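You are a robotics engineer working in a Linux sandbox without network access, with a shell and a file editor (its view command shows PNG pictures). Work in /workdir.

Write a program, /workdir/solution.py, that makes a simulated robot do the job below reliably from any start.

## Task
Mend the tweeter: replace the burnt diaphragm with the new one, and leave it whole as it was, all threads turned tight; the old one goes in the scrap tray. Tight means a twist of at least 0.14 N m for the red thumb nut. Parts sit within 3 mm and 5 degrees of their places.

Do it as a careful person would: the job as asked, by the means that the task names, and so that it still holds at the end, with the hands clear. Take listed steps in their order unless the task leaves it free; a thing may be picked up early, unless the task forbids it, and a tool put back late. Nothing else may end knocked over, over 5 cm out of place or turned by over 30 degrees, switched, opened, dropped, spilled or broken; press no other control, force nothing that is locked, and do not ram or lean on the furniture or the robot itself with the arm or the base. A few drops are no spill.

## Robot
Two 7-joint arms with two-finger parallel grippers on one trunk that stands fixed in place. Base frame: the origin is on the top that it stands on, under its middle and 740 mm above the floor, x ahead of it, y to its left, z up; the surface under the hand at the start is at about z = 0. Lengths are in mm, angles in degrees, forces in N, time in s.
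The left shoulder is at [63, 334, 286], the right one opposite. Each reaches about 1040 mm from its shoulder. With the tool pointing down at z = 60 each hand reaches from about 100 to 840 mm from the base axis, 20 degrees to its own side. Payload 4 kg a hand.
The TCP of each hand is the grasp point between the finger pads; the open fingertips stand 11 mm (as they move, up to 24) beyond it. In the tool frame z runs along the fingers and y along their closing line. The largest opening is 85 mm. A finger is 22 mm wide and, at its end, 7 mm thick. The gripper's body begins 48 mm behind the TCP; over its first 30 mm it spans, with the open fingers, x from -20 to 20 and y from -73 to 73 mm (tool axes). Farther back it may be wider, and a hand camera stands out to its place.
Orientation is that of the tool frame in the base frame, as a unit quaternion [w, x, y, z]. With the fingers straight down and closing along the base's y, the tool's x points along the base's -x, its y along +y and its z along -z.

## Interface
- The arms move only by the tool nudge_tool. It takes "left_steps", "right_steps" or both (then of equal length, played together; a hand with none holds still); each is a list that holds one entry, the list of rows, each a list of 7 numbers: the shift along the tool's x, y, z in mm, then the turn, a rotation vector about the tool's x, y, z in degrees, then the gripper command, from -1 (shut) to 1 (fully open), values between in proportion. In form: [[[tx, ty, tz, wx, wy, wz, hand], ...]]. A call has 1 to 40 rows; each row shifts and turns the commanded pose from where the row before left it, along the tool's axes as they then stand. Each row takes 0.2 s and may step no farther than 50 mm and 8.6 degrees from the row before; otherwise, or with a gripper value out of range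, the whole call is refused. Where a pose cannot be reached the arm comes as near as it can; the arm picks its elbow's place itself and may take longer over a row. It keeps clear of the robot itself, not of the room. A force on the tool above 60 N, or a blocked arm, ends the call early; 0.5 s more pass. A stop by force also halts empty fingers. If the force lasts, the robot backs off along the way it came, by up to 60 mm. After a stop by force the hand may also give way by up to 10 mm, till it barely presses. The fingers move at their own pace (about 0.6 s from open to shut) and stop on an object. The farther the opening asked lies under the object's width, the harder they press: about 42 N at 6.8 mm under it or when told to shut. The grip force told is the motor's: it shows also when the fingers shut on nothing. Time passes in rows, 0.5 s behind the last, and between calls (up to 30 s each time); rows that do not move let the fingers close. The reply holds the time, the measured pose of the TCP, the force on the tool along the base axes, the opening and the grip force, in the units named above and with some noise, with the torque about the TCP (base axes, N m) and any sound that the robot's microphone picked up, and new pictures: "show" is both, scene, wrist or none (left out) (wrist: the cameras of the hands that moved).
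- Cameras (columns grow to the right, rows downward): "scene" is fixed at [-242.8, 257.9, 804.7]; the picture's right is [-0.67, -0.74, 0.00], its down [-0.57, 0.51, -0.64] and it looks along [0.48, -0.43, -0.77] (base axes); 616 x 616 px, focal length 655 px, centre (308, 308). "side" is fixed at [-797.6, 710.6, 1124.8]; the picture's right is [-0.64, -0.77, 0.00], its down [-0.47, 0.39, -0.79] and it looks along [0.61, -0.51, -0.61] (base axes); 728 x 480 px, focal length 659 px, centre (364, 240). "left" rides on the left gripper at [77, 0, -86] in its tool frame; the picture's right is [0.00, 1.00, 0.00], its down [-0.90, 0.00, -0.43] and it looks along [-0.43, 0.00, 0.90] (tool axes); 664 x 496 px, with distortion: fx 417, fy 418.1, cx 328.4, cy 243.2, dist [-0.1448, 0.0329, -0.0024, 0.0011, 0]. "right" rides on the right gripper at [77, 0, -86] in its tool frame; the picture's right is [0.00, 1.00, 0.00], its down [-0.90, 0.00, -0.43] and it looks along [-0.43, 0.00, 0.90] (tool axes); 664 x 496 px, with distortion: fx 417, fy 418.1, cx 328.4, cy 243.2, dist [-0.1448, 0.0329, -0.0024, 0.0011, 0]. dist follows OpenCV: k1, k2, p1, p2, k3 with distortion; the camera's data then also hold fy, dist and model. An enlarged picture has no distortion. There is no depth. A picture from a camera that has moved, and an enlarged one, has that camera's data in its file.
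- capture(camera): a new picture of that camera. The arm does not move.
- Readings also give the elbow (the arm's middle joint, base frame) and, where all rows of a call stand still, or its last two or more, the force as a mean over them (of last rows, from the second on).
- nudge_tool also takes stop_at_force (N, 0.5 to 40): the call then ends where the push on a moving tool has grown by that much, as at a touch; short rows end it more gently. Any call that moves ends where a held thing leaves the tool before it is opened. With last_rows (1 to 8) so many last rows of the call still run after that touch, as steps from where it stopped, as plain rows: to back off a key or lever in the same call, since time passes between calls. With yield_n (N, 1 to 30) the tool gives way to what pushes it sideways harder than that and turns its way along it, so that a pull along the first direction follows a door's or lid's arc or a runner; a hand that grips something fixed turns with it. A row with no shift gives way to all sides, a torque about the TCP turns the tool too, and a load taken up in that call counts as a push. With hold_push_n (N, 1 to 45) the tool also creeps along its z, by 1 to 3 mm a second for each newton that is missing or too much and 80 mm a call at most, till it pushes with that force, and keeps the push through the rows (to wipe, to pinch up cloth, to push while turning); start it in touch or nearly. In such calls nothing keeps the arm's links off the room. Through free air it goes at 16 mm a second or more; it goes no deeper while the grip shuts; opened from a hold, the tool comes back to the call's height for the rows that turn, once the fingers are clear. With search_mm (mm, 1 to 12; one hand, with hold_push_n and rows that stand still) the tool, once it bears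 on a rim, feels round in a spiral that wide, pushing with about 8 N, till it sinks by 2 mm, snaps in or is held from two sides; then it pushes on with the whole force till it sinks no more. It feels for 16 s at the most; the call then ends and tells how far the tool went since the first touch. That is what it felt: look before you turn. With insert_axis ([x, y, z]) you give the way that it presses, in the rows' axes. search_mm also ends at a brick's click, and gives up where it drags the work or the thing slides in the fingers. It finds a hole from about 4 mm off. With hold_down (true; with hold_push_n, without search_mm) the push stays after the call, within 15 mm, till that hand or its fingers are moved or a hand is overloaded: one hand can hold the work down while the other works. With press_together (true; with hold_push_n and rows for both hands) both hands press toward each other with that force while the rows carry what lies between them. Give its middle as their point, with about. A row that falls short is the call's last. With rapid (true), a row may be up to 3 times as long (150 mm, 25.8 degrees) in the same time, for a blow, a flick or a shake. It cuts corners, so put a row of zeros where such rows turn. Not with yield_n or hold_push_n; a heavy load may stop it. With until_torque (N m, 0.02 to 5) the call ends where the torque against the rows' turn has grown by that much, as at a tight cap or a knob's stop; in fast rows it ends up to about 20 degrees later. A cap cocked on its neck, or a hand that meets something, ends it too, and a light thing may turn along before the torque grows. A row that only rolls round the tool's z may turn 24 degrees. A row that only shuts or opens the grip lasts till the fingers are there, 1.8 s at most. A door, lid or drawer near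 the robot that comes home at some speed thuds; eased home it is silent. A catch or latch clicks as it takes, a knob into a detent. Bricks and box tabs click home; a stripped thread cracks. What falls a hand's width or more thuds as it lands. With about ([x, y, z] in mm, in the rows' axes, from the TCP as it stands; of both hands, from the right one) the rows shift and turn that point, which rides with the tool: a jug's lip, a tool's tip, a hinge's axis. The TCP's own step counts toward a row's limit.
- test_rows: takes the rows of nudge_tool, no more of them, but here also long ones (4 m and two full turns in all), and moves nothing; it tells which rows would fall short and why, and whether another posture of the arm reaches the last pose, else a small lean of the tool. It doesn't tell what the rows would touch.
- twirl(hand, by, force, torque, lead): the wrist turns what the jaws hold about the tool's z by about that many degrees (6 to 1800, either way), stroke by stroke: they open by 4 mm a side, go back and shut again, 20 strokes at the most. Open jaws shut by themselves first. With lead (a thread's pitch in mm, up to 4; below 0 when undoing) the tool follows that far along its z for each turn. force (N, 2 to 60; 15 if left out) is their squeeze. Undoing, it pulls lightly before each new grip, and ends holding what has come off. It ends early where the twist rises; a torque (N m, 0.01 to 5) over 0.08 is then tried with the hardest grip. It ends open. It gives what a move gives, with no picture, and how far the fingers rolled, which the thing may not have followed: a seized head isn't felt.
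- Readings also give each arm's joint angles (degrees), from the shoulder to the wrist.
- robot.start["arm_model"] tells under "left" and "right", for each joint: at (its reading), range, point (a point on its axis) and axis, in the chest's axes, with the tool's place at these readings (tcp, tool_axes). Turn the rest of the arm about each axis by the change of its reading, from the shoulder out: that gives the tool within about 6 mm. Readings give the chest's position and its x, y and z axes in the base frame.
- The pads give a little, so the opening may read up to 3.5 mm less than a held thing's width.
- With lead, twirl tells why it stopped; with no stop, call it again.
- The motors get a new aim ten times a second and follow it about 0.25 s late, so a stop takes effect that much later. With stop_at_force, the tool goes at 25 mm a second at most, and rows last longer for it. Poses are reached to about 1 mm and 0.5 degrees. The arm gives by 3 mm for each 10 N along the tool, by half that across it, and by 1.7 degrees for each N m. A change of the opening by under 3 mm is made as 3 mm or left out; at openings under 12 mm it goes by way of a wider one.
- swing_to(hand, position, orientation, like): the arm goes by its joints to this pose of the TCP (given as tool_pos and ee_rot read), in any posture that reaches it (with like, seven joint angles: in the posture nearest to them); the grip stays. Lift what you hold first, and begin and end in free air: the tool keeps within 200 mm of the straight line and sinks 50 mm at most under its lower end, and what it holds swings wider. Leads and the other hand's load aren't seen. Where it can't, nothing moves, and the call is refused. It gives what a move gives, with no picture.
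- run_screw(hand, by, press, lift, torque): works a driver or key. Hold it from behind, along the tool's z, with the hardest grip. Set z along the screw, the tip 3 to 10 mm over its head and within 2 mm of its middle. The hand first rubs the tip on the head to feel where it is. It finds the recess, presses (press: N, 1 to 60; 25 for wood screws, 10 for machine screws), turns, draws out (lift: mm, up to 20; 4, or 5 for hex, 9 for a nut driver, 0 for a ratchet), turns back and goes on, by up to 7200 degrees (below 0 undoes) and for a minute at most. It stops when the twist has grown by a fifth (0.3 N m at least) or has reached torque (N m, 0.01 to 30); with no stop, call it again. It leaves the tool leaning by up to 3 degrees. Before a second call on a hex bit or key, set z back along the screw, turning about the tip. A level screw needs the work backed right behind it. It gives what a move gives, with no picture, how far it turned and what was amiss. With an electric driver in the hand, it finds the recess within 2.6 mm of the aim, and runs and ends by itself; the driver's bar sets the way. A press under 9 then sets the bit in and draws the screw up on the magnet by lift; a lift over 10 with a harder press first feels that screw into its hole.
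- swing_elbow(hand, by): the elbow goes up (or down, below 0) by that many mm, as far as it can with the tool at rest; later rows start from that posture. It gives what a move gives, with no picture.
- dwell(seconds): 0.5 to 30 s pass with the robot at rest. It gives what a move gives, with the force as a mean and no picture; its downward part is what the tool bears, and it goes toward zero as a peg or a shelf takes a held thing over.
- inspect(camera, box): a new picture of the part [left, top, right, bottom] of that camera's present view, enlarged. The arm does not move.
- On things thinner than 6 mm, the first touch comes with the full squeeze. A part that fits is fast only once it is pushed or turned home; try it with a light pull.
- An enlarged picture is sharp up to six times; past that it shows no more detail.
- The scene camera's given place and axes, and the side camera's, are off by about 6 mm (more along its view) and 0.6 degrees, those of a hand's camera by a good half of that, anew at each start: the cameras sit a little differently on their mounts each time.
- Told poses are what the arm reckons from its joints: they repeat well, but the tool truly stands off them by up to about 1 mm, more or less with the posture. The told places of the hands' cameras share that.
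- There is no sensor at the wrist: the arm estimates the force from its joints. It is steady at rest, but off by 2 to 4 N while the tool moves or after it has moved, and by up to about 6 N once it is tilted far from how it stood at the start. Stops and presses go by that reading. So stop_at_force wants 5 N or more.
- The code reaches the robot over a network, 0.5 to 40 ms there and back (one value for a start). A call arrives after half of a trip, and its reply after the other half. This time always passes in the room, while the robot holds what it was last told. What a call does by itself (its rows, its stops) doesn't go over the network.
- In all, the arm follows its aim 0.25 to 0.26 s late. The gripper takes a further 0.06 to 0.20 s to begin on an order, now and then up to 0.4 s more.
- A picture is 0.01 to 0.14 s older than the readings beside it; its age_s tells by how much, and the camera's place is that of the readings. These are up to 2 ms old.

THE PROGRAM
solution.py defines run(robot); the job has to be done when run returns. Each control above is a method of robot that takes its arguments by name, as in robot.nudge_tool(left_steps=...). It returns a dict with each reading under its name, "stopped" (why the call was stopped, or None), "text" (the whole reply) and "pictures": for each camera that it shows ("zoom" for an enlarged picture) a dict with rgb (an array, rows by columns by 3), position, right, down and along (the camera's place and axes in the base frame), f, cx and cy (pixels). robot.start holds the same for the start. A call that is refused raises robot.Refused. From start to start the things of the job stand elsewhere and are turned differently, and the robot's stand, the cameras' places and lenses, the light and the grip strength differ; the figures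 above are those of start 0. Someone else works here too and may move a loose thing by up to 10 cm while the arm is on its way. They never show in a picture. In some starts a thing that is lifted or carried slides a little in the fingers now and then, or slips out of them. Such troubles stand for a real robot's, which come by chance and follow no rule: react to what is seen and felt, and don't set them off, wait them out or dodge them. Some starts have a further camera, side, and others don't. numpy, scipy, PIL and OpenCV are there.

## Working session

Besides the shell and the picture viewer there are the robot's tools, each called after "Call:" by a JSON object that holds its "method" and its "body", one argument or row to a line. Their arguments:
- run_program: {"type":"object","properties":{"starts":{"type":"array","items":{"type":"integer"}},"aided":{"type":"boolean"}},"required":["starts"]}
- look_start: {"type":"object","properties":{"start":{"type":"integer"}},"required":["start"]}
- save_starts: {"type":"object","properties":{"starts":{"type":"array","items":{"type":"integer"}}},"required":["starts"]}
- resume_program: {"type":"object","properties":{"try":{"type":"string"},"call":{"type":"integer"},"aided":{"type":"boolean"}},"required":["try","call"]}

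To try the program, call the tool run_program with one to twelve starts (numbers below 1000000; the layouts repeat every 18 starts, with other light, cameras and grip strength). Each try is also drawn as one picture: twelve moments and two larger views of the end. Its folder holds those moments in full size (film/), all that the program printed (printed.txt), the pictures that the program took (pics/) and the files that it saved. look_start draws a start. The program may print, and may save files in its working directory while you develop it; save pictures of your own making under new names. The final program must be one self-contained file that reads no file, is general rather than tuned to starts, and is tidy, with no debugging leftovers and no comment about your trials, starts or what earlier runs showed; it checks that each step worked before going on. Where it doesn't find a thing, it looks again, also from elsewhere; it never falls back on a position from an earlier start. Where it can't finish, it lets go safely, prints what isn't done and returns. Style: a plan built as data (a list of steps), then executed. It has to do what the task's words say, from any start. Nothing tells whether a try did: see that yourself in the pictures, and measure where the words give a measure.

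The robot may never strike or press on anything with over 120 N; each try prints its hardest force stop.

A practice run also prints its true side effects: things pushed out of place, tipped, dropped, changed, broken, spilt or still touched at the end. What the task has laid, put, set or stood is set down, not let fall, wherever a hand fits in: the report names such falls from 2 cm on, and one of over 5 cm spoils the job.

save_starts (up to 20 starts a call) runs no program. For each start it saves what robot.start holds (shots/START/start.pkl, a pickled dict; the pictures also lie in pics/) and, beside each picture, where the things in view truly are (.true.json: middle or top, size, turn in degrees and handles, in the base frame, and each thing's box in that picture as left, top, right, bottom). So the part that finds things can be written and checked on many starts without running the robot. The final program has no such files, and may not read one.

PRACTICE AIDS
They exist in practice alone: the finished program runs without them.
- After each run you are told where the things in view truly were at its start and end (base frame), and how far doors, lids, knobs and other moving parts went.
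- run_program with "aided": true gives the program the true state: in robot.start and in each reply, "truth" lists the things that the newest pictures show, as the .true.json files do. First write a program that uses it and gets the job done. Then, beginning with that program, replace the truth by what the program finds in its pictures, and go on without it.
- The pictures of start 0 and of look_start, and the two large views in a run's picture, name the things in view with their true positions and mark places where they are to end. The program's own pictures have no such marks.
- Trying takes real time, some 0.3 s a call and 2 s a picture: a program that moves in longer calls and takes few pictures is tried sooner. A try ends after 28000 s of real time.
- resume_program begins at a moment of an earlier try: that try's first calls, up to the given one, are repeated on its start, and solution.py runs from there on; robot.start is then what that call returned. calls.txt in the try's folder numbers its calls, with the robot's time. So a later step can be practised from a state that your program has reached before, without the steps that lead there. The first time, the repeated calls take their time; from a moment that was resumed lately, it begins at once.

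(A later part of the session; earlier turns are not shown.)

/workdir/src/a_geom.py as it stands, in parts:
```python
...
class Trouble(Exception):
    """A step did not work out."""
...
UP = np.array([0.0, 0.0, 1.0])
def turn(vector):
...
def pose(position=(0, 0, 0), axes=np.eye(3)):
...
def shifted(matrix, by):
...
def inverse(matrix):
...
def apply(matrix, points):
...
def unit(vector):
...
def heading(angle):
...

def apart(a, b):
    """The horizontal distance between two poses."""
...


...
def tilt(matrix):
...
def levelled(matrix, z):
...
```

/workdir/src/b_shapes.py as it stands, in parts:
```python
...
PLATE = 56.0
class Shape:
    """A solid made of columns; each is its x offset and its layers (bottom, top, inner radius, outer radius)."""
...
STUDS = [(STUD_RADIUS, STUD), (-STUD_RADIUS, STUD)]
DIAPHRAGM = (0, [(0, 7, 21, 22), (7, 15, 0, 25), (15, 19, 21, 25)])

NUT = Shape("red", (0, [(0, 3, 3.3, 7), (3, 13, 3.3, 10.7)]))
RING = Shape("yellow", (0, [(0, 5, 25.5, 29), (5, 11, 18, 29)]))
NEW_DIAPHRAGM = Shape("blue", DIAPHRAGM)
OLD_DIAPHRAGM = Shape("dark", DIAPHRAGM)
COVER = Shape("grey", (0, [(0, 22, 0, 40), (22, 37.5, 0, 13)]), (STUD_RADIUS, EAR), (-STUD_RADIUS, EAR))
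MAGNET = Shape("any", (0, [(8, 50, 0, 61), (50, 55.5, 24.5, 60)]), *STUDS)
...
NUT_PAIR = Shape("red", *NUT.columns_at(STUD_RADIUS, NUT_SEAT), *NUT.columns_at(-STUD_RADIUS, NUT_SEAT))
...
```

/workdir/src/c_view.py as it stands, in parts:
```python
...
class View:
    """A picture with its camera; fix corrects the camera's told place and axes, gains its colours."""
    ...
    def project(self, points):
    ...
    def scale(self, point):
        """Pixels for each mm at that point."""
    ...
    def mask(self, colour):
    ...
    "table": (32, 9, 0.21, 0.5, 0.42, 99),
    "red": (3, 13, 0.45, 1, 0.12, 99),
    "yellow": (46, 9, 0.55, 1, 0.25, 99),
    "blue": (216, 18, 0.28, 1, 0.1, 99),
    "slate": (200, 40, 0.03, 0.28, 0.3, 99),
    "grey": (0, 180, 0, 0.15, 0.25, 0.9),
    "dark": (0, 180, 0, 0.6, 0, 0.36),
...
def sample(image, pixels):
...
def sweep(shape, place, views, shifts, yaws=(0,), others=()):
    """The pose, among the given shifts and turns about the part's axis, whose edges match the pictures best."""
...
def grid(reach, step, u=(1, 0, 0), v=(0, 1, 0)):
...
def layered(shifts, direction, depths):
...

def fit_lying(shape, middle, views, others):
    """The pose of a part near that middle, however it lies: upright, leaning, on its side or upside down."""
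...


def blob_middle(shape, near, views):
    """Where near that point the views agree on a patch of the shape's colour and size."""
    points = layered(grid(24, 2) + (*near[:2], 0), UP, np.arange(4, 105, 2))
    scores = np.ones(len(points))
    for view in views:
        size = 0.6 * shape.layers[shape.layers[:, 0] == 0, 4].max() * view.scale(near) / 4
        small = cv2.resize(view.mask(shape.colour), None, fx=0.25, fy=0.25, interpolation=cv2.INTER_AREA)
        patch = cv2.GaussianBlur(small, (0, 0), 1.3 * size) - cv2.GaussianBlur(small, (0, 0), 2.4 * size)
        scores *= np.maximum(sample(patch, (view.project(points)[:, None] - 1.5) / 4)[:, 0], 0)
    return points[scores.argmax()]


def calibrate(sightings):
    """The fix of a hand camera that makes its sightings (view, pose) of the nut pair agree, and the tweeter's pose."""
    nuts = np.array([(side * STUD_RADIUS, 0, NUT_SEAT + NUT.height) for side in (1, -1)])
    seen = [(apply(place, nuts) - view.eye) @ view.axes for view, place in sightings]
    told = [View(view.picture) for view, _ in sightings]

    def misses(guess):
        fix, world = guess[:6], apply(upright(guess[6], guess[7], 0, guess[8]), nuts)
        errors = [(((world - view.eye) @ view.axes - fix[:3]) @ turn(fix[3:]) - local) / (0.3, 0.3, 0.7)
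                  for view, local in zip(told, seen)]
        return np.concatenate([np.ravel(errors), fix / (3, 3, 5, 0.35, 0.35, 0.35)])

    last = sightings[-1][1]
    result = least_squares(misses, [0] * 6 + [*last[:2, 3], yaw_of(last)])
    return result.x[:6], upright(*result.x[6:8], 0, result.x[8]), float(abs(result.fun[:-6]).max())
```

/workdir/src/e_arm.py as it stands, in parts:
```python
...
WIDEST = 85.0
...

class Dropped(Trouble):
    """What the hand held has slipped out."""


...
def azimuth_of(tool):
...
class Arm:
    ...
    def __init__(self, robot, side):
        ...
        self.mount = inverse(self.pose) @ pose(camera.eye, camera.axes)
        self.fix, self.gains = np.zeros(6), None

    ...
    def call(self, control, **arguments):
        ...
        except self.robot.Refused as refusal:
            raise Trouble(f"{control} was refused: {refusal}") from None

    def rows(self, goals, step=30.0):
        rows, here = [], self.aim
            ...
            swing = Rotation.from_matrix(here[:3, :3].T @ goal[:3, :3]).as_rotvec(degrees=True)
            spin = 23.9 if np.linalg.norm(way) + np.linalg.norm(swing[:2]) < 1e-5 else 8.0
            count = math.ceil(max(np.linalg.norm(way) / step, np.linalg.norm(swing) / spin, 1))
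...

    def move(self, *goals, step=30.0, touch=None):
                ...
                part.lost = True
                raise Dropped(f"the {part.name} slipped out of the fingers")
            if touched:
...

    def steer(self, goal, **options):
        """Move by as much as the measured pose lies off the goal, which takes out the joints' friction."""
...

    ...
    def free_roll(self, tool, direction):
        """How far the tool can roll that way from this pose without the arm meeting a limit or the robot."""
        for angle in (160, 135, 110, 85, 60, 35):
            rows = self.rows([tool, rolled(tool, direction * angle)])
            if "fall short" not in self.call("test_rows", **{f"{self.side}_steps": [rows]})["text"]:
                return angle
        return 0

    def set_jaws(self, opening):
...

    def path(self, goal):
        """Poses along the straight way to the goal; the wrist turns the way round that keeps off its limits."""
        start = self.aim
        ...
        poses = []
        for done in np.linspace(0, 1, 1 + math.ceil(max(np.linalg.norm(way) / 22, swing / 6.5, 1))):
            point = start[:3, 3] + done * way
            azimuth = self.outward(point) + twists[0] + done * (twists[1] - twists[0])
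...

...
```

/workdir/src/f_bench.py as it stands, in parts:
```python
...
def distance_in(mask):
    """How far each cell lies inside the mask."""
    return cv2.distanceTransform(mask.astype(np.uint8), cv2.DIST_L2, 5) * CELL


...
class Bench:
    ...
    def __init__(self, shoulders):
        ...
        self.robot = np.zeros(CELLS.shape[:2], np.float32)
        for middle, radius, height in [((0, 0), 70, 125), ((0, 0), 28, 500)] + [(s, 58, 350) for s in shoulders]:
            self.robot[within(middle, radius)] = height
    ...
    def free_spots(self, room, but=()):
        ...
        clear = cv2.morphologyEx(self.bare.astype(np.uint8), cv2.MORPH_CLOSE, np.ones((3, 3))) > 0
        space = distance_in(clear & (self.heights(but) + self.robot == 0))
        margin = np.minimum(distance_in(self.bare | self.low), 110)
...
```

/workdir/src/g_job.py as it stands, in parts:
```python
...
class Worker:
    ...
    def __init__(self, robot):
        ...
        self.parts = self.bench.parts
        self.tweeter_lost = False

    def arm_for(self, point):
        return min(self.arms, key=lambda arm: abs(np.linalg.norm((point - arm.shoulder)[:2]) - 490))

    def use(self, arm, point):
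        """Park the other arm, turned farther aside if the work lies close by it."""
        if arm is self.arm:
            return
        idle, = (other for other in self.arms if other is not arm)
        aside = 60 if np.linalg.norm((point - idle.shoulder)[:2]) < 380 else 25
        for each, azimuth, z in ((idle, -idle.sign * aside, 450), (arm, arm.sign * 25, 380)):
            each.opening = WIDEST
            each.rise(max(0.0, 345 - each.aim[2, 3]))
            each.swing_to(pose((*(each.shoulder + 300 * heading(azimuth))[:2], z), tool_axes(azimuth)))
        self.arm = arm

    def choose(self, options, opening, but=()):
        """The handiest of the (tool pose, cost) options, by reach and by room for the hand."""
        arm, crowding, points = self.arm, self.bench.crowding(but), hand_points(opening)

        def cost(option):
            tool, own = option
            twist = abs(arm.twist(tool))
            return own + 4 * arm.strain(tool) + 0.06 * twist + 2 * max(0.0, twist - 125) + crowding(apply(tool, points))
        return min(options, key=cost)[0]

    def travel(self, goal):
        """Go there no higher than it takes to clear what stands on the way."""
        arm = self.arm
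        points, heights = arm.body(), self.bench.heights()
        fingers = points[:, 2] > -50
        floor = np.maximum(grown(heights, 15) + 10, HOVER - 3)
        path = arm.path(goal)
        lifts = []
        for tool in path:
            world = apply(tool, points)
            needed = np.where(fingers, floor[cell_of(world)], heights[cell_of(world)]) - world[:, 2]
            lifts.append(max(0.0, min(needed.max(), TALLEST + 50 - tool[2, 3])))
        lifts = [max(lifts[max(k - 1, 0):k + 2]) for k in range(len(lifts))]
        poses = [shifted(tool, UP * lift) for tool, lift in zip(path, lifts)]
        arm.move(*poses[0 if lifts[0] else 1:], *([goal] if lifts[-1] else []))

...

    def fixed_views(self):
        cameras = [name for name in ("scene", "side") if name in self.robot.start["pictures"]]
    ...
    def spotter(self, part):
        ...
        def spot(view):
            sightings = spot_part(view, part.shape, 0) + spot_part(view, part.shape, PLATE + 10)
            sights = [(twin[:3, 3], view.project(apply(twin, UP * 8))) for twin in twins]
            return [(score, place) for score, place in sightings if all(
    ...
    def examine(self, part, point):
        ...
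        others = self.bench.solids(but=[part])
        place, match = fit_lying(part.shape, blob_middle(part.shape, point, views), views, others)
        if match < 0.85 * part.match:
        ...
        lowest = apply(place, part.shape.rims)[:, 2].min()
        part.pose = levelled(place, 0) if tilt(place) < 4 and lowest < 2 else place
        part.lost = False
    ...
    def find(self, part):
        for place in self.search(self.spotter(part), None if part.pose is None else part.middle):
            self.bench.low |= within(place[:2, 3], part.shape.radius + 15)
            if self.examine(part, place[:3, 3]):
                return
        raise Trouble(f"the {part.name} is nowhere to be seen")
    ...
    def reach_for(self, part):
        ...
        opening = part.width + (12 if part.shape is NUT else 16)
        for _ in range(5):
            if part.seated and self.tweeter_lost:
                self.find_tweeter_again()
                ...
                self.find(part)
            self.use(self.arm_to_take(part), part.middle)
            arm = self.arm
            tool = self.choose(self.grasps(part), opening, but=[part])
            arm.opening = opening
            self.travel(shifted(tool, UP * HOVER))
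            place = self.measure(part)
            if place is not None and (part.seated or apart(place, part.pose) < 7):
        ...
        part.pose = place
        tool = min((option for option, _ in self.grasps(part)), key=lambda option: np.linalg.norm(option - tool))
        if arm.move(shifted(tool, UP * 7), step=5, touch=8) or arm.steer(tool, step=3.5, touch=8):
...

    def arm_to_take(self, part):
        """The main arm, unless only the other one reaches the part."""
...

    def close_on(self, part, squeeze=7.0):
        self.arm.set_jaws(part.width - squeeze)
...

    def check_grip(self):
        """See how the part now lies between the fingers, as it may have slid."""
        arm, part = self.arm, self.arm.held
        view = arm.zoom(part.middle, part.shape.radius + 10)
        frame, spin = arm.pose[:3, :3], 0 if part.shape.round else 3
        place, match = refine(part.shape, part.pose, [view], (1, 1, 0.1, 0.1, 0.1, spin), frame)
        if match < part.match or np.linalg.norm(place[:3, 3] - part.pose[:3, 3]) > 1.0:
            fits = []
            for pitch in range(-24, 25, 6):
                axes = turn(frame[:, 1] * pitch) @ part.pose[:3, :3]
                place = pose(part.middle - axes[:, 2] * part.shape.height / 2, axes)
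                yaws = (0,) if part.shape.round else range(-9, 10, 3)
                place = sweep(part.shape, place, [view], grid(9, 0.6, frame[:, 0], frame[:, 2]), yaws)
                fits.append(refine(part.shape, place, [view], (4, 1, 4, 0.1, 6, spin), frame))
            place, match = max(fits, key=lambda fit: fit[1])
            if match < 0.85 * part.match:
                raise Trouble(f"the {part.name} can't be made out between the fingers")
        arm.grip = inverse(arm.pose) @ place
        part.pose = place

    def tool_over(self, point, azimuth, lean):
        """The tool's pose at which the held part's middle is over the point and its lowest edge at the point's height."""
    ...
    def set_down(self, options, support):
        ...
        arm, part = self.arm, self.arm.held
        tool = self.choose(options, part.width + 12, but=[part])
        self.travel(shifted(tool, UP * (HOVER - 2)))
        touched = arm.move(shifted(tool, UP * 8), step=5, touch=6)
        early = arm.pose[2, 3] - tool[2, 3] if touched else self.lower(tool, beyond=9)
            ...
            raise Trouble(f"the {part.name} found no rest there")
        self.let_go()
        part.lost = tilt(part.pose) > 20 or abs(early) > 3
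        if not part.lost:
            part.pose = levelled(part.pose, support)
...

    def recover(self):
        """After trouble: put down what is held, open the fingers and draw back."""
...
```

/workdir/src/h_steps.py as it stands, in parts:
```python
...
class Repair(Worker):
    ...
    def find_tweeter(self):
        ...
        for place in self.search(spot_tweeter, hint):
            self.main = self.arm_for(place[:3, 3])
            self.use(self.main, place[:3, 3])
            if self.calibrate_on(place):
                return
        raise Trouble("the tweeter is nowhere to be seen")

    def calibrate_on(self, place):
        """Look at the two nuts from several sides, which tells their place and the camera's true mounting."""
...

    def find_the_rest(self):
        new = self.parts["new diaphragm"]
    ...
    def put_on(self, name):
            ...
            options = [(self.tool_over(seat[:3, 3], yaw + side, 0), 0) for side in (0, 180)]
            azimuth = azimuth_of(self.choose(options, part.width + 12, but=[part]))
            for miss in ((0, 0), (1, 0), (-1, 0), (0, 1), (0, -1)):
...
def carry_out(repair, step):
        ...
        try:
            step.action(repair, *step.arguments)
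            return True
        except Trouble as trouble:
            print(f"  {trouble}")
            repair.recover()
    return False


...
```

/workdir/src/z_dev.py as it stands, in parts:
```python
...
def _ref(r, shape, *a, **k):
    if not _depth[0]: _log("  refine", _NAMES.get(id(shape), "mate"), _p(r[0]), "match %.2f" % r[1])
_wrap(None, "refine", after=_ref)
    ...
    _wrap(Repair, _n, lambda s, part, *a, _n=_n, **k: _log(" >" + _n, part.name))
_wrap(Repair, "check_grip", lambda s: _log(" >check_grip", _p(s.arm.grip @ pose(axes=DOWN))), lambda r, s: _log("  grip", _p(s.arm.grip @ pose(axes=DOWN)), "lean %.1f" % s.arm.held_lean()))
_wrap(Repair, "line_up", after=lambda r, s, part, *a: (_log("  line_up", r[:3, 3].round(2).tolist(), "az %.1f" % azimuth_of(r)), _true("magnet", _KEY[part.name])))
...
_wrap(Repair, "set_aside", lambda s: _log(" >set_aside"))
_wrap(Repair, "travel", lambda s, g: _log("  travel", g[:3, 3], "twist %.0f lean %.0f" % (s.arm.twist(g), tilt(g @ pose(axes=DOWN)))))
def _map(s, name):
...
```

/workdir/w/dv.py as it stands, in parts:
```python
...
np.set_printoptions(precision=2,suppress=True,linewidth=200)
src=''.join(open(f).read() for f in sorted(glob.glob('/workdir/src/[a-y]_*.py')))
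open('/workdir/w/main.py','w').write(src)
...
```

```bash
cd /workdir; git init -q . 2>/dev/null; cat > .gitignore <<'E'
runs/
shots/
pics/
start0/
__pycache__/
*.png
E
git add -A >/dev/null 2>&1; git -c user.name=a -c user.email=a@b commit -qm "first version" ; python3 - <<'E'
import re
def sub(f,a,b,n=1):
    s=open('src/'+f).read(); assert s.count(a)>=1,(f,a); 
    if n==1: assert s.count(a)==1,(f,a,s.count(a))
    open('src/'+f,'w').write(s.replace(a,b))
sub('b_shapes.py','DIAPHRAGM = (0, [(0, 7, 21, 22), (7, 15, 0, 25), (15, 19, 21, 25)])','FRAME = [(0, 7, 21, 22), (7, 13.3, 0, 25), (13.3, 17, 21, 25)]')
sub('b_shapes.py','NEW_DIAPHRAGM = Shape("blue", DIAPHRAGM)\nOLD_DIAPHRAGM = Shape("dark", DIAPHRAGM)','NEW_DIAPHRAGM = Shape("blue", (0, FRAME + [(13.3, 13.6, 0, 19.1)]))\nOLD_DIAPHRAGM = Shape("dark", (0, FRAME))')
sub('b_shapes.py','[(0, 22, 0, 40), (22, 37.5, 0, 13)]','[(0, 21, 0, 40), (21, 37, 0, 12.6)]')
sub('f_bench.py','return cv2.distanceTransform(mask.astype(np.uint8), cv2.DIST_L2, 5) * CELL','return cv2.distanceTransform(mask.astype(np.uint8), cv2.DIST_L2, 5).clip(0, 1000) * CELL')
sub('f_bench.py','[((0, 0), 70, 125), ((0, 0), 28, 500)] + [(s, 58, 350) for s in shoulders]','[((0, 0), 80, 125), ((0, 0), 40, 900)] + [(s, 65, 900) for s in shoulders]')
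sub('f_bench.py','space = distance_in(clear & (self.heights(but) + self.robot == 0))','space = distance_in(clear & (self.heights(but) + grown(self.robot, 90) == 0))')
s=open('src/c_view.py').read()
i=s.index('def fit_lying'); j=s.index('def calibrate')
s=s[:i]+'''def blob_middle(shape, near, views):
    """Where near that point the views agree on a patch of the shape's colour and size."""
    points = layered(grid(24, 2) + (*near[:2], 0), UP, np.arange(4, 105, 2))
    scores = np.ones(len(points))
    for view in views:
        size = shape.layers[shape.layers[:, 0] == 0, 4].max() * view.scale(near) / 4
        small = cv2.resize(view.mask(shape.colour), None, fx=0.25, fy=0.25, interpolation=cv2.INTER_AREA)
        disc = cv2.getStructuringElement(cv2.MORPH_ELLIPSE, (2 * int(0.9 * size) + 1,) * 2)
        filled = cv2.morphologyEx(small, cv2.MORPH_CLOSE, disc, borderValue=0)
        patch = cv2.GaussianBlur(filled, (0, 0), 0.7 * size) - cv2.GaussianBlur(filled, (0, 0), 1.4 * size)
        scores *= np.maximum(sample(patch, (view.project(points)[:, None] - 1.5) / 4)[:, 0], 0)
    return points[scores.argmax()]


def fit_lying(shape, near, views, others):
    """The pose of a part near that point, however it lies: upright, leaning, on its side or upside down."""
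    blob, flat = blob_middle(shape, near, views), np.array([*near[:2], 4 + shape.height / 2])
    guesses = [(flat, 0, 1, 9), (flat, 180, 1, 9), (blob, 0, 1, 6), (blob, 15, 6, 4.5), (blob, 32, 8, 4.5),
               (blob, 90, 12, 4.5), (blob, 148, 8, 4.5), (blob, 165, 6, 4.5), (blob, 180, 1, 6)]
    fits = []
    for middle, slant, count, reach in guesses:
        for direction in np.arange(count) * 360 / count:
            axes = turn(heading(direction) * slant)
            place = pose(middle - axes[:, 2] * shape.height / 2, axes)
            if not shape.round:
                place = sweep(shape, place, views, layered(grid(reach, 2), UP, (-4, 0, 4)), range(-90, 90, 6), others)
            place = sweep(shape, place, views, layered(grid(reach, 1.5), UP, np.arange(-6, 6.1, 1.5)), others=others)
            slack = (4, 4, 4, 12, 12, 12)
            fits.append(refine(shape, place, views, slack, others=others, reaches=(2.5, 1.8, 1.2, 0.8, 0.5)))
    return max(fits, key=lambda fit: fit[1] - 0.003 * min(tilt(fit[0]), 15))


'''+s[j:]
open('src/c_view.py','w').write(s)

sub('e_arm.py','''        for angle in (160, 135, 110, 85, 60, 35):
            rows = self.rows([tool, rolled(tool, direction * angle)])
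            if "fall short" not in self.call("test_rows", **{f"{self.side}_steps": [rows]})["text"]:
                return angle
        return 0
''','''        return next((angle for angle in (160, 135, 110, 85, 60, 35)
                     if self.reaches(tool, rolled(tool, direction * angle))), 0)
''')
sub('e_arm.py','''    def steer(self''','''    def reaches(self, *goals):
        """Whether the arm can go through the poses without meeting a limit or the robot itself."""
        goals = goals[::-1][::math.ceil(len(goals) / 38)][::-1]
        rows = self.rows(goals, step=1000, swing_step=180)
        return "fall short" not in self.call("test_rows", **{f"{self.side}_steps": [rows]})["text"]

    def steer(self''')
sub('e_arm.py','def rows(self, goals, step=30.0):','def rows(self, goals, step=30.0, swing_step=None):')
sub('e_arm.py','spin = 23.9 if np.linalg.norm(way) + np.linalg.norm(swing[:2]) < 1e-5 else 8.0','spin = swing_step or (23.9 if np.linalg.norm(way) + np.linalg.norm(swing[:2]) < 1e-5 else 8.0)')
sub('e_arm.py','''    def path(self, goal):
        """Poses along the straight way to the goal; the wrist turns the way round that keeps off its limits."""''','''    def path(self, goal, bow):
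        """Poses on the way to the goal, which bows forward by that much; the wrist keeps off its limits."""''')
sub('e_arm.py','math.ceil(max(np.linalg.norm(way) / 22, swing / 6.5, 1))):\n            point = start[:3, 3] + done * way','math.ceil(max((np.linalg.norm(way) + 3 * bow) / 22, swing / 6.5, 1))):\n            point = start[:3, 3] + done * way + heading(0) * bow * math.sin(math.pi * done)')
sub('e_arm.py','self.fix, self.gains = np.zeros(6), None','self.fix, self.gains, self.calibrated = np.zeros(6), None, False')
sub('e_arm.py','''class Dropped(Trouble):
    """What the hand held has slipped out."""
''','''class OutOfReach(Trouble):
    """The arm has no way to get there."""
''')
sub('e_arm.py','raise Dropped(','raise Trouble(')

s=open('src/g_job.py').read()
i=s.index('    def arm_for'); j=s.index('    def fixed_views')
s=s[:i]+'''    def arm_for(self, point):
        return min(self.arms, key=lambda arm: abs(np.linalg.norm((point - arm.shoulder)[:2]) - 430))

    def other(self, arm):
        return self.arms[arm is self.arms[0]]

    def arm_to_take(self, point):
        """The main arm, unless the point is too far for it or too close by the other arm."""
        own, others = (np.linalg.norm((point - arm.shoulder)[:2]) for arm in (self.main, self.other(self.main)))
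        suits = own < others or (own < 790 and others > 170)
        return self.main if suits != self.swapped else self.other(self.main)

    def use(self, arm, point):
        """Park the other arm, turned farther aside if the work lies close by it."""
        if arm is not self.arm:
            idle = self.other(arm)
            aside = 60 if np.linalg.norm((point - idle.shoulder)[:2]) < 380 else 25
            for each, azimuth, z in ((idle, -idle.sign * aside, 450), (arm, arm.sign * 25, 380)):
                each.opening = WIDEST
                goal = pose((*(each.shoulder + 300 * heading(azimuth))[:2], z), tool_axes(azimuth))
                if each is self.arm:
                    self.travel(pose((*(each.shoulder + 330 * heading(each.sign * 25))[:2], 345), tool_axes(each.sign * 25)))
                each.rise(max(0.0, 345 - each.aim[2, 3]))
                each.swing_to(goal)
            self.arm = arm
        if self.main and self.bench.tweeter is not None and not arm.calibrated:
            self.calibrate_on(self.bench.tweeter, self.bench.assembly())

    def calibrate_on(self, place, shape):
        """Look at the tweeter from several sides, which tells its place and the camera's true mounting."""
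        arm, sightings = self.arm, []
        for twists in (None, (0,), (100, 80, 60), (-100, -80, -60)):
            top = apply(place, UP * shape.height)
            if twists is None:
                self.overview(top)
            else:
                self.face(top, NEAR_VIEW, twists)
            view = arm.zoom(top, 76)
            shifts = layered(grid(11, 1), unit(view.eye - top), np.arange(-12, 13, 4))
            place = sweep(shape, place, [view], shifts, range(-8, 9, 2) if not sightings else (-1, 0, 1))
            place, match = refine(shape, place, [view], (5, 5, 8, 0.5, 0.5, 3))
            sightings.append((view, place))
            fix, place, miss = calibrate(sightings)
            if match < (0.5 if shape is NUT_PAIR else 0.35) or miss > 6:
                return False
            arm.fix = fix
            self.bench.put_tweeter(place)
            self.bench.add(arm.look())
        arm.calibrated = True
        return True

    def ranked(self, options, opening, hover=0.0, but=()):
        """The tool poses of the (pose, cost) options, the handiest first, by reach and by room for the hand."""
        arm, crowding, points = self.arm, self.bench.crowding(but), hand_points(opening)
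        costs = []
        for tool, own in options:
            twist, strain = abs(arm.twist(tool)), max(arm.strain(tool), arm.strain(shifted(tool, UP * hover)))
            costs.append(own + 4 * strain + 0.06 * twist + 2 * max(0.0, twist - 125) + crowding(apply(tool, points)))
        return [options[k][0] for k in np.argsort(costs) if costs[k] < min(costs) + 100]

    def route(self, goal, *beyond):
        """Poses that lead to the goal, no higher than it takes to clear what stands on the way; None if there are none."""
        arm = self.arm
        points, heights = arm.body(), self.bench.heights()
        fingers = points[:, 2] > -50
        floor = np.maximum(grown(heights, 15) + 10, HOVER - 3)
        for bow in (0, 50, 110):
            path, lifts = arm.path(goal, bow), []
            for tool in path:
                world = apply(tool, points)
                needed = np.where(fingers, floor[cell_of(world)], heights[cell_of(world)]) - world[:, 2]
                lifts.append(max(0.0, min(needed.max(), TALLEST + 50 - tool[2, 3])))
            lifts = [max(lifts[max(k - 1, 0):k + 2]) for k in range(len(lifts))]
            poses = [shifted(tool, UP * lift) for tool, lift in zip(path, lifts)]
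            poses = poses[0 if lifts[0] else 1:] + ([goal] if lifts[-1] else [])
            if arm.reaches(*poses, *beyond):
                return poses
        return None

    def approach(self, options, opening, hover=0.0, but=()):
        """Go to hover over the handiest option that the arm can get to, and return its tool pose."""
        tools = self.ranked(options, opening, hover, but)
        for rank in (0, 1, 2, 3, 5, 7, 10, 14, 20, 28, 40):
            route = rank < len(tools) and self.route(shifted(tools[rank], UP * hover), tools[rank])
            if route:
                self.arm.move(*route)
                return tools[rank]
        raise OutOfReach(f"the {self.arm.side} arm finds no way there")

    def travel(self, goal):
        self.approach([(goal, 0)], self.arm.opening)

    def face(self, point, distance, twists=range(-120, 121, 20), lean=0.0, first=None):
        """Aim the hand's camera at the point from that far, and from another side than the first view."""
        arm, options = self.arm, []
        outward = arm.outward(point)
        for twist in twists:
            for slant in (0, 12, -12, 24, -24):
                axes = tool_axes(outward + twist, lean, turn(heading(outward - 90) * slant) @ UP)
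                tool = pose(point - axes @ apply(arm.mount, distance * unit(np.array([0, -0.08, 1]))), axes)
                parallax = 90 if first is None else between(first.eye - point, (tool @ arm.mount)[:3, 3] - point)
                options.append((tool, 0.4 * abs(slant) + 2 * max(0.0, 32 - parallax)))
        if not arm.held:
            arm.opening = WIDEST
        self.approach(options, arm.opening)

    def overview(self, point):
        self.face(np.array([*point[:2], 0.0]), FAR_VIEW, lean=25)
        view = self.arm.look()
        self.bench.add(view)
        return view

    def two_views(self, point, radius):
        """Close pictures of the point from two sides."""
        self.face(point, NEAR_VIEW)
        first = self.arm.zoom(point, radius)
        self.face(point, NEAR_VIEW, first=first)
        return [first, self.arm.zoom(point, radius)]

'''+s[j:]
open('src/g_job.py','w').write(s)
sub('g_job.py','        self.tweeter_lost = False\n\n    def arm_for','        self.tweeter_lost = self.swapped = False\n\n    def arm_for')
sub('a_geom.py','def apart(a, b):','''def between(a, b):
    """The angle between two vectors."""
    return math.degrees(math.atan2(np.linalg.norm(np.cross(a, b)), a @ b))


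def apart(a, b):''')
sub('g_job.py','''            sightings = spot_part(view, part.shape, 0) + spot_part(view, part.shape, PLATE + 10)
''','''            sightings = spot_part(view, part.shape, 0) + [
                sighting for sighting in spot_part(view, part.shape, PLATE + 10)
                if apart(sighting[1], self.bench.tweeter) < MAGNET.radius + 10]
''')
sub('g_job.py','fit_lying(part.shape, blob_middle(part.shape, point, views), views, others)','fit_lying(part.shape, point, views, others)')
sub('g_job.py','part.pose = levelled(place, 0) if tilt(place) < 4 and lowest < 2 else place','part.pose = levelled(place, 0 if lowest < 2 else place[2, 3]) if tilt(place) < 4 else place')
sub('g_job.py','''part.shape.radius + 15)
            if self.examine''','''part.shape.radius + 15)
            self.use(self.arm_to_take(place[:3, 3]), place[:3, 3])
            if self.examine''')
sub('g_job.py','''        for _ in range(5):
            if part.seated and self.tweeter_lost:''','''        for attempt in range(5):
            if part.seated and attempt > 2:
                part.seated, part.lost = False, True
            if part.seated and self.tweeter_lost:''')
sub('g_job.py','''            self.use(self.arm_to_take(part), part.middle)
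            arm = self.arm
            tool = self.choose(self.grasps(part), opening, but=[part])
            arm.opening = opening
            self.travel(shifted(tool, UP * HOVER))
''','''            self.use(self.main if part.seated else self.arm_to_take(part.middle), part.middle)
            arm = self.arm
            arm.opening = opening
            tool = self.approach(self.grasps(part), opening, HOVER, but=[part])
''')
sub('g_job.py','key=lambda option: np.linalg.norm(option - tool))','key=lambda option: np.linalg.norm((option - tool)[:3, :3]))')
s=open('src/g_job.py').read()
i=s.index('    def arm_to_take(self, part)'); j=s.index('    def close_on')
s=s[:i]+s[j:]
i=s.index('    def check_grip'); j=s.index('    def tool_over')
s=s[:i]+'''    def check_grip(self):
        """See how the part now lies between the fingers, as it may have slid along them or swung."""
        arm, part = self.arm, self.arm.held
        view = arm.zoom(part.middle, part.shape.radius + 10)
        frame, spin = arm.pose[:3, :3], 0 if part.shape.round else 3
        yaws = (0,) if part.shape.round else range(-9, 10, 3)
        place = sweep(part.shape, part.pose, [view], np.arange(-9, 9.1, 0.5)[:, None] * frame[:, 0], yaws)
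        fits = [(*refine(part.shape, place, [view], (3, 1, 0.1, 0.1, 0.1, spin), frame), 0.0)]
        for pitch in range(-24, 25, 6):
            axes = turn(frame[:, 1] * pitch) @ part.pose[:3, :3]
            place = pose(part.middle - axes[:, 2] * part.shape.height / 2, axes)
            place = sweep(part.shape, place, [view], grid(9, 0.6, frame[:, 0], frame[:, 2]), yaws)
            fits.append((*refine(part.shape, place, [view], (4, 1, 4, 0.1, 6 if pitch else 0.1, spin), frame),
                         0.1 if pitch else 0.05))
        place, match, _ = max(fits, key=lambda fit: fit[1] - fit[2])
        if match < 0.85 * part.match:
            raise Trouble(f"the {part.name} can't be made out between the fingers")
        arm.grip = inverse(arm.pose) @ place
        part.pose = place

'''+s[j:]
open('src/g_job.py','w').write(s)
sub('g_job.py','''        tool = self.choose(options, part.width + 12, but=[part])
        self.travel(shifted(tool, UP * (HOVER - 2)))
''','''        tool = self.approach(options, part.width + 12, HOVER - 2, but=[part])
''')
sub('g_job.py','''        self.let_go()
        part.lost = tilt''','''        self.let_go()
        self.swapped = False
        part.lost = tilt''')
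s=open('src/g_job.py').read()
i=s.index('    def recover')
s=s[:i]+'''    def recover(self, trouble):
        """After trouble: put down what is held, open the fingers and draw back."""
        arm = self.arm
        if arm is None:
            return
        self.swapped ^= isinstance(trouble, OutOfReach) and not arm.held
        for _ in range(4):
            try:
                if arm.held:
                    arm.rise(max(0.0, min(arm.held.engagement, 100 - arm.held.pose[2, 3])), step=8)
                    self.set_aside()
                else:
                    arm.set_jaws(max(arm.opening, arm.gap + 10))
                    arm.rise(max(0.0, min(HOVER, 160 - arm.aim[2, 3])), step=15)
                return
            except Trouble as further:
                print(f"  {further}")
'''
open('src/g_job.py','w').write(s)

s=open('src/h_steps.py').read()
i=s.index('    def calibrate_on'); j=s.index('    def find_the_rest')
s=s[:i]+s[j:]
open('src/h_steps.py','w').write(s)
sub('h_steps.py','''            self.main = self.arm_for(place[:3, 3])
            self.use(self.main, place[:3, 3])
            if self.calibrate_on(place):
                return
''','''            self.use(self.arm_for(place[:3, 3]), place[:3, 3])
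            if self.calibrate_on(place, NUT_PAIR):
                self.main = self.arm
                return
''')
sub('h_steps.py','''            tool = self.choose(options, part.width + 12, but=[part])
            self.travel(shifted(tool, UP * 95))
''','''            tool = self.approach(options, part.width + 12, 95, but=[part])
''')
sub('h_steps.py','azimuth_of(self.choose(options, part.width + 12, but=[part]))','azimuth_of(self.approach(options, part.width + 12, 75, but=[part]))')
sub('h_steps.py','''        try:
            step.action(repair, *step.arguments)
            return True
        except Trouble as trouble:
            print(f"  {trouble}")
            repair.recover()
''','''        try:
            if repair.arm and repair.arm.held:
                raise Trouble(f"the {repair.arm.held.name} is still in the hand")
            step.action(repair, *step.arguments)
            return True
        except Trouble as trouble:
            print(f"  {trouble}")
            repair.recover(trouble)
''')
sub('z_dev.py','''_wrap(Repair, "travel", lambda s, g: _log("  travel", g[:3, 3], "twist %.0f lean %.0f" % (s.arm.twist(g), tilt(g @ pose(axes=DOWN)))))''','''_wrap(Repair, "approach", after=lambda g, s, *a, **k: _log("  approach", s.arm.side, g[:3, 3], "twist %.0f lean %.0f" % (s.arm.twist(g), tilt(g @ pose(axes=DOWN)))))
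_wrap(Repair, "let_go", lambda s: _log("  let_go", s.arm.held.name, _p(s.arm.held.pose)))''')
sub('z_dev.py','''    if not _depth[0]: _log(''','''    if _depth[0] > 1: _depth[0] -= 1
    if _depth[0] != 1: _log(''')
sub('z_dev.py','''_wrap(Repair, "check_grip", lambda s: _log(" >check_grip", _p(s.arm.grip @ pose(axes=DOWN))), lambda r, s: _log("  grip", _p(s.arm.grip @ pose(axes=DOWN)), "lean %.1f" % s.arm.held_lean()))''','''_wrap(Repair, "check_grip", lambda s: (_depth.__setitem__(0, 3), _log(" >check_grip", _p(s.arm.grip @ pose(axes=DOWN)), "at", _p(s.arm.held.pose))), lambda r, s: (_depth.__setitem__(0, 0), _log("  grip", _p(s.arm.grip @ pose(axes=DOWN)), "lean %.1f" % s.arm.held_lean(), "at", _p(s.arm.held.pose)), _true(_KEY[s.arm.held.name])))
_wrap(Repair, "recover", lambda *a: _depth.__setitem__(0, 0))''')
E
grep -n "choose(" src/*; w/build; cat > w/t8.py <<'E'
import sys,time; sys.path.insert(0,'w')
from dv import *
def P(m): return "%s tilt %.1f"%(m[:3,3].round(1),tilt(m))
fix=np.array([3.49, 0.59, 6.94, -0.09, 0.14, 0.01]); g=white_balance(pic('runs/010_start0/pics/215_left'))
for a,b in [(218,220),(222,224),(231,233),(245,247)]:
    vs=[View(pic(f'runs/010_start0/pics/{n}_zoom'),fix,g) for n in (a,b)]
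    t=time.time(); print(blob_middle(NEW_DIAPHRAGM,np.array([213,-371,8.]),vs)); r=fit_lying(NEW_DIAPHRAGM,np.array([213,-371,8.]),vs,()); print(P(r[0]),r[1],time.time()-t)
fix=np.array([-1.69, -0.56, 2.79, 0.19, 0.3, 0.05]); g=white_balance(pic('runs/010_start1/pics/010_left'))
for ns,sh,p in [((197,199),OLD_DIAPHRAGM,(137,-122,8)),((342,345),COVER,(372,-169,66)),((299,301),RING,(372,-169,66)),((414,416),NUT,(329,-145,80))]:
    vs=[View(pic(f'runs/010_start1/pics/{n}_zoom'),fix,g) for n in ns]
    t=time.time(); print(blob_middle(sh,np.array(p,float),vs)); r=fit_lying(sh,np.array(p,float),vs,()); print(P(r[0]),r[1],time.time()-t)
E
python3 w/t8.py
```

```text
1654 solution.py
[ 213. -371.   20.]
[ 213.  -371.2    7. ] tilt 0.4 0.9675810473815462 2.460782527923584
[ 213. -371.   18.]
[ 212.4 -371.     7.7] tilt 2.1 0.9410377358490566 2.353508710861206
[ 213. -371.   18.]
[ 212.9 -371.     6.7] tilt 0.4 0.9938800489596084 2.1778838634490967
[ 213. -371.   22.]
[ 212.9 -371.5    7.6] tilt 1.9 0.9876998769987699 2.2619056701660156
[ 133. -126.   26.]
[ 135.7 -124.5    3.3] tilt 0.0 0.893542757417103 2.0646214485168457
[ 374. -177.   94.]
[ 372.5 -169.4   56. ] tilt 0.5 0.7955307262569833 12.56355619430542
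[ 372. -169.   66.]
[ 372.1 -169.2   60.5] tilt 0.6 0.8981132075471698 2.1305060386657715
[ 329. -145.   86.]
[ 329.1 -145.1   77.5] tilt 1.0 0.9386792452830188 1.0617527961730957bash: git: command not found
```

```bash
cd /workdir; mkdir -p bak; cp -r src bak/v2; rm -f .gitignore; cat > w/t9.py <<'E'
import sys,time; sys.path.insert(0,'w')
from dv import *
ims=[]
for f in ('runs/010_start1/pics/010_left','runs/010_start0/pics/010_left'):
    p=pic(f); g=white_balance(p); v=View(p,gains=g); print(g,[(round(s,2),q[:2,3]) for s,q in spot_tweeter(v)])
    m=np.zeros_like(p['rgb']); m[v.mask('table')>0]=(60,90,120); m[v.mask('slate')>0]=(200,160,120); m[v.mask('grey')>0]=(200,200,200); m[v.mask('red')>0]=(0,0,255)
    ims+=[p['rgb'][...,::-1],m]
mont(ims,2,'w/a.png')
E
python3 w/t9.py
```

```text
[0.81 0.82 0.81] [(0.21, array([ 369., -164.])), (0.19, array([ 156., -140.])), (0.16, array([ 147., -161.]))]
[1.11 1.19 1.32] [(0.52, array([ 177., -104.])), (0.15, array([ 426., -140.]))]
```

View /workdir/w/a.png

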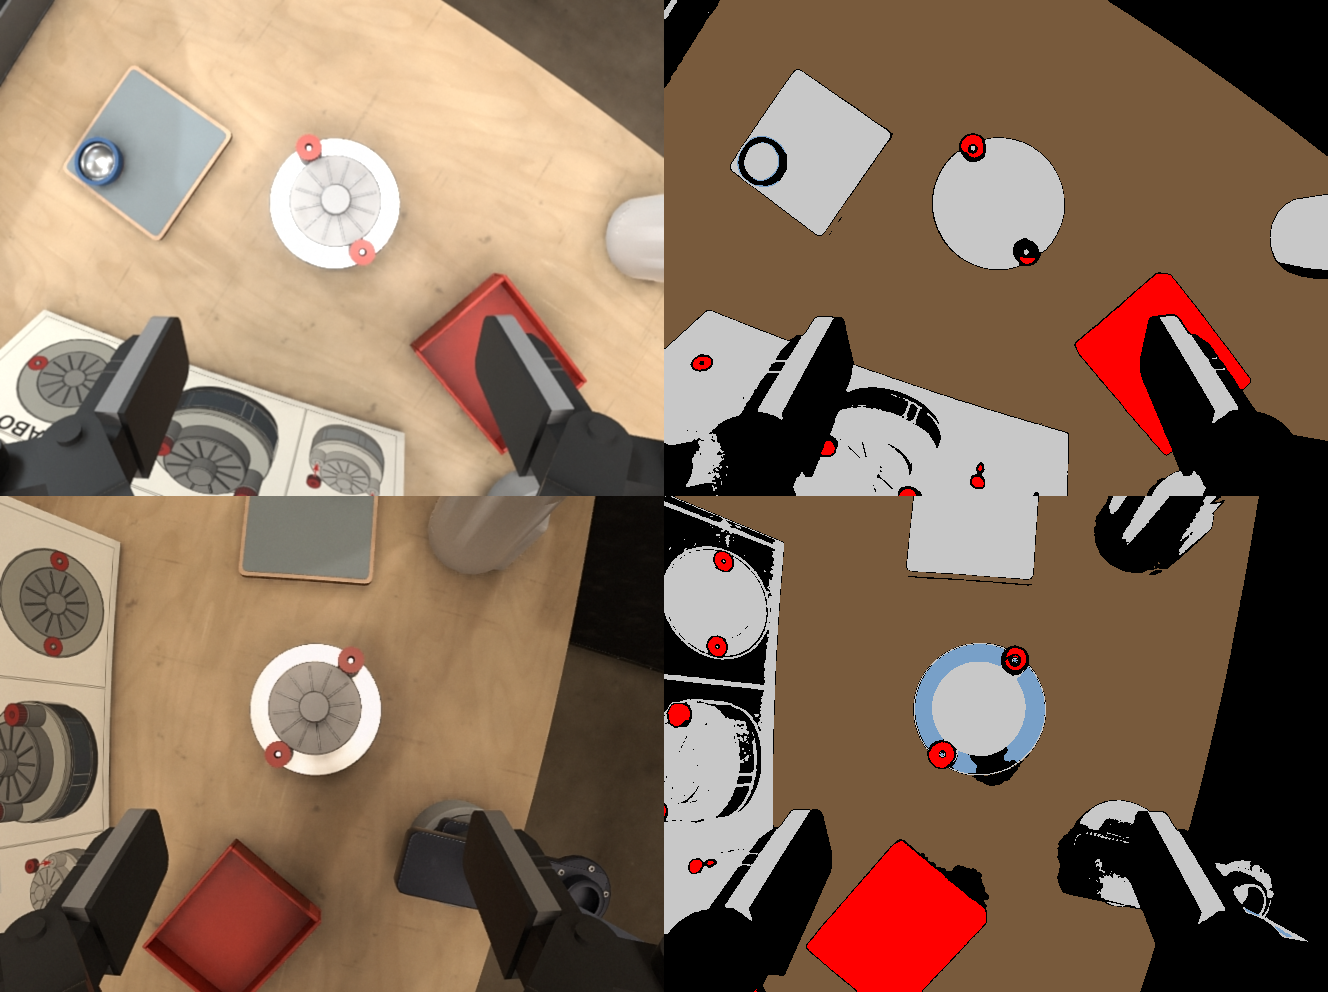

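```bash
cd /workdir; python3 - <<'E'
import sys; sys.path.insert(0,'w')
from dv import *
for r in ('runs/010_start1','runs/010_start0'):
    g=white_balance(pic(r+'/pics/010_left'))
    for f in sorted(glob.glob(r+'/pics/*_left.png'))[5:14]+sorted(glob.glob(r+'/pics/*_zoom.png'))[7:8]:
        v=View(pic(f),gains=g); h,s,val=cv2.split(cv2.cvtColor(v.rgb,cv2.COLOR_RGB2HSV))
        y=cv2.erode((((h>39)&(h<60)&(s>.4))).astype(np.uint8),np.ones((3,3)))>0; t=v.mask('table')>0
        if y.sum()>50: print(f[-22:],'ring h',np.percentile(h[y],(2,50,98)).round(),'s',np.percentile(s[y],(2,50,98)).round(2),'table h',np.percentile(h[t],(1,50,99)).round(),np.percentile(s[t],(1,50,99)).round(2))
E
python3 - <<'E'
def sub(f,a,b,n=1):
    s=open('/workdir/src/'+f).read(); assert s.count(a)==1,(f,a,s.count(a))
    open('/workdir/src/'+f,'w').write(s.replace(a,b))
sub('c_view.py','"red": (3, 13, 0.45, 1, 0.12, 99)','"red": (1, 13, 0.32, 1, 0.12, 99)')
sub('c_view.py','"yellow": (46, 9, 0.55, 1, 0.25, 99)','"yellow": (48, 9, 0.45, 1, 0.25, 99)')
sub('c_view.py','"grey": (0, 180, 0, 0.15, 0.25, 0.9)','"grey": (0, 180, 0, 0.15, 0.25, 99)')
E
python3 w/t9.py; cat > w/t10.py <<'E'
import sys,time; sys.path.insert(0,'w')
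from dv import *
for s in range(18):
    d={}
    for f in glob.glob(f'shots/{s}/pics/*.true.json'):
        j=json.load(open(f))
        for t in (j if isinstance(j,list) else j.get('things',j.get('truth'))): d[t['name']]=np.array(t.get('centre',t.get('top',t.get('middle'))))
    o=[]
    for f in glob.glob(f'shots/{s}/pics/*s[ci]*e.png'):
        p=pic(f); v=View(p,gains=white_balance(p))
        for k,r in (('tweeter magnet',spot_tweeter(v)),('scrap tray',spot_tray(v)),('new diaphragm',spot_part(v,NEW_DIAPHRAGM,0))):
            o.append(' '.join('%.2f/%-3.0f'%(sc,np.linalg.norm(q[:2,3]-d[k][:2])) for sc,q in r[:2]).ljust(18))
    print('%2d'%s,'|'.join(o))
E
python3 w/t10.py
```

```text
art1/pics/195_left.png ring h [41. 45. 46.] s [0.59 0.7  0.88] table h [31. 33. 36.] [0.27 0.31 0.35]
art1/pics/202_left.png ring h [41. 45. 46.] s [0.58 0.7  0.87] table h [30. 33. 35.] [0.27 0.31 0.35]
art1/pics/204_left.png ring h [43. 44. 45.] s [0.54 0.61 0.65] table h [31. 34. 36.] [0.28 0.31 0.36]
art1/pics/166_zoom.png ring h [43. 46. 48.] s [0.45 0.73 0.86] table h [30. 33. 36.] [0.25 0.34 0.37]
art0/pics/196_left.png ring h [42. 43. 44.] s [0.53 0.61 0.66] table h [27. 32. 34.] [0.27 0.33 0.37]
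art0/pics/203_left.png ring h [42. 44. 45.] s [0.58 0.67 0.72] table h [27. 32. 34.] [0.25 0.32 0.36]
art0/pics/205_left.png ring h [42. 44. 45.] s [0.63 0.74 0.92] table h [28. 32. 35.] [0.26 0.33 0.38]
art0/pics/210_left.png ring h [42. 45. 45.] s [0.63 0.74 0.93] table h [28. 32. 35.] [0.26 0.34 0.38]
art0/pics/167_zoom.png ring h [41. 43. 45.] s [0.63 0.74 0.97] table h [28. 31. 37.] [0.25 0.33 0.39]
[0.81 0.82 0.81] [(0.82, array([ 372., -167.])), (0.19, array([ 156., -140.])), (0.17, array([ 147., -161.]))]
[1.11 1.19 1.32] [(0.82, array([ 177., -101.])), (0.15, array([ 429., -140.]))]
 0 0.72/11  0.24/20  |1.26/10           |0.94/16  0.42/241 |0.49/13  0.23/7   |1.18/16           |0.45/7   0.35/411 
 1 0.74/8   0.56/12  |1.21/9            |0.97/7   0.28/706 |0.73/6   0.33/270 |1.20/8            |0.46/8   0.37/298 
 2 0.71/1   0.49/19  |1.15/33           |0.97/4            |0.71/2   0.27/21  |1.19/5            |0.85/14  0.45/371 
 3 0.79/11  0.37/9   |1.06/31           |0.98/13  0.52/223 |0.78/5   0.32/17  |1.29/6            |0.90/11  0.35/445 
 4 0.80/7   0.21/264 |1.26/2            |0.94/12  0.41/418 |0.82/8   0.26/13  |1.12/28           |0.50/0   0.42/364 
 5 0.69/5   0.17/170 |1.26/7            |0.74/16  0.49/454 |0.83/11  0.26/196 |1.05/12           |0.99/10           
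 6 0.79/5   0.16/287 |1.29/4            |0.87/7   0.54/447 |0.62/11  0.23/306 |1.21/19           |0.74/9   0.35/293 
 7 0.83/9   0.16/28  |1.26/25           |0.98/5   0.43/170 |0.60/16  0.41/30  |0.66/44           |0.63/22  0.38/327 
 8 0.72/9   0.26/287 |1.27/2            |0.79/12  0.46/544 |0.72/6   0.27/298 |1.18/4            |0.93/6            
 9 0.72/4   0.22/232 |1.07/3            |0.86/3   0.54/475 |0.76/9   0.66/22  |1.18/10           |0.58/7            
10 0.81/9   0.17/227 |0.99/13           |0.89/10  0.41/386 |0.82/8   0.13/19  |1.24/10           |0.83/6   0.47/412 
11 0.68/15  0.52/58  |1.10/35           |0.83/13  0.28/260 |0.71/18  0.25/288 |1.31/11           |0.63/23  0.46/484 
12 0.78/13  0.41/13  |1.26/3            |0.96/19  0.41/396 |0.79/7   0.21/27  |1.35/9            |0.94/8   0.35/291 
13 0.80/19  0.32/205 |1.18/46           |0.98/15  0.36/139 |0.79/6   0.25/14  |1.07/24           |0.98/7   0.39/263 
14 0.53/7   0.26/304 |1.10/13           |0.80/6   0.38/475 |0.71/20  0.39/36  |1.14/18           |0.95/10  0.46/342 
15 0.62/9   0.30/25  |1.25/9            |0.53/410 0.44/8   |0.78/11  0.23/14  |1.27/8            |0.39/439 0.35/499 
16 0.70/6   0.53/23  |1.23/12           |0.87/8            |0.57/7   0.25/262 |1.23/8            |0.76/9   0.36/385 
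17 0.77/8   0.30/28  |1.18/17           |0.98/4   0.28/246 |0.74/7   0.31/359 |1.13/4            |0.42/3   0.37/309 
```

```bash
cd /workdir; sed -i 's/"yellow": (48, 9, 0.45/"yellow": (46, 8, 0.45/' src/c_view.py; w/build; nproc
```

```text
1654 solution.py
2
```

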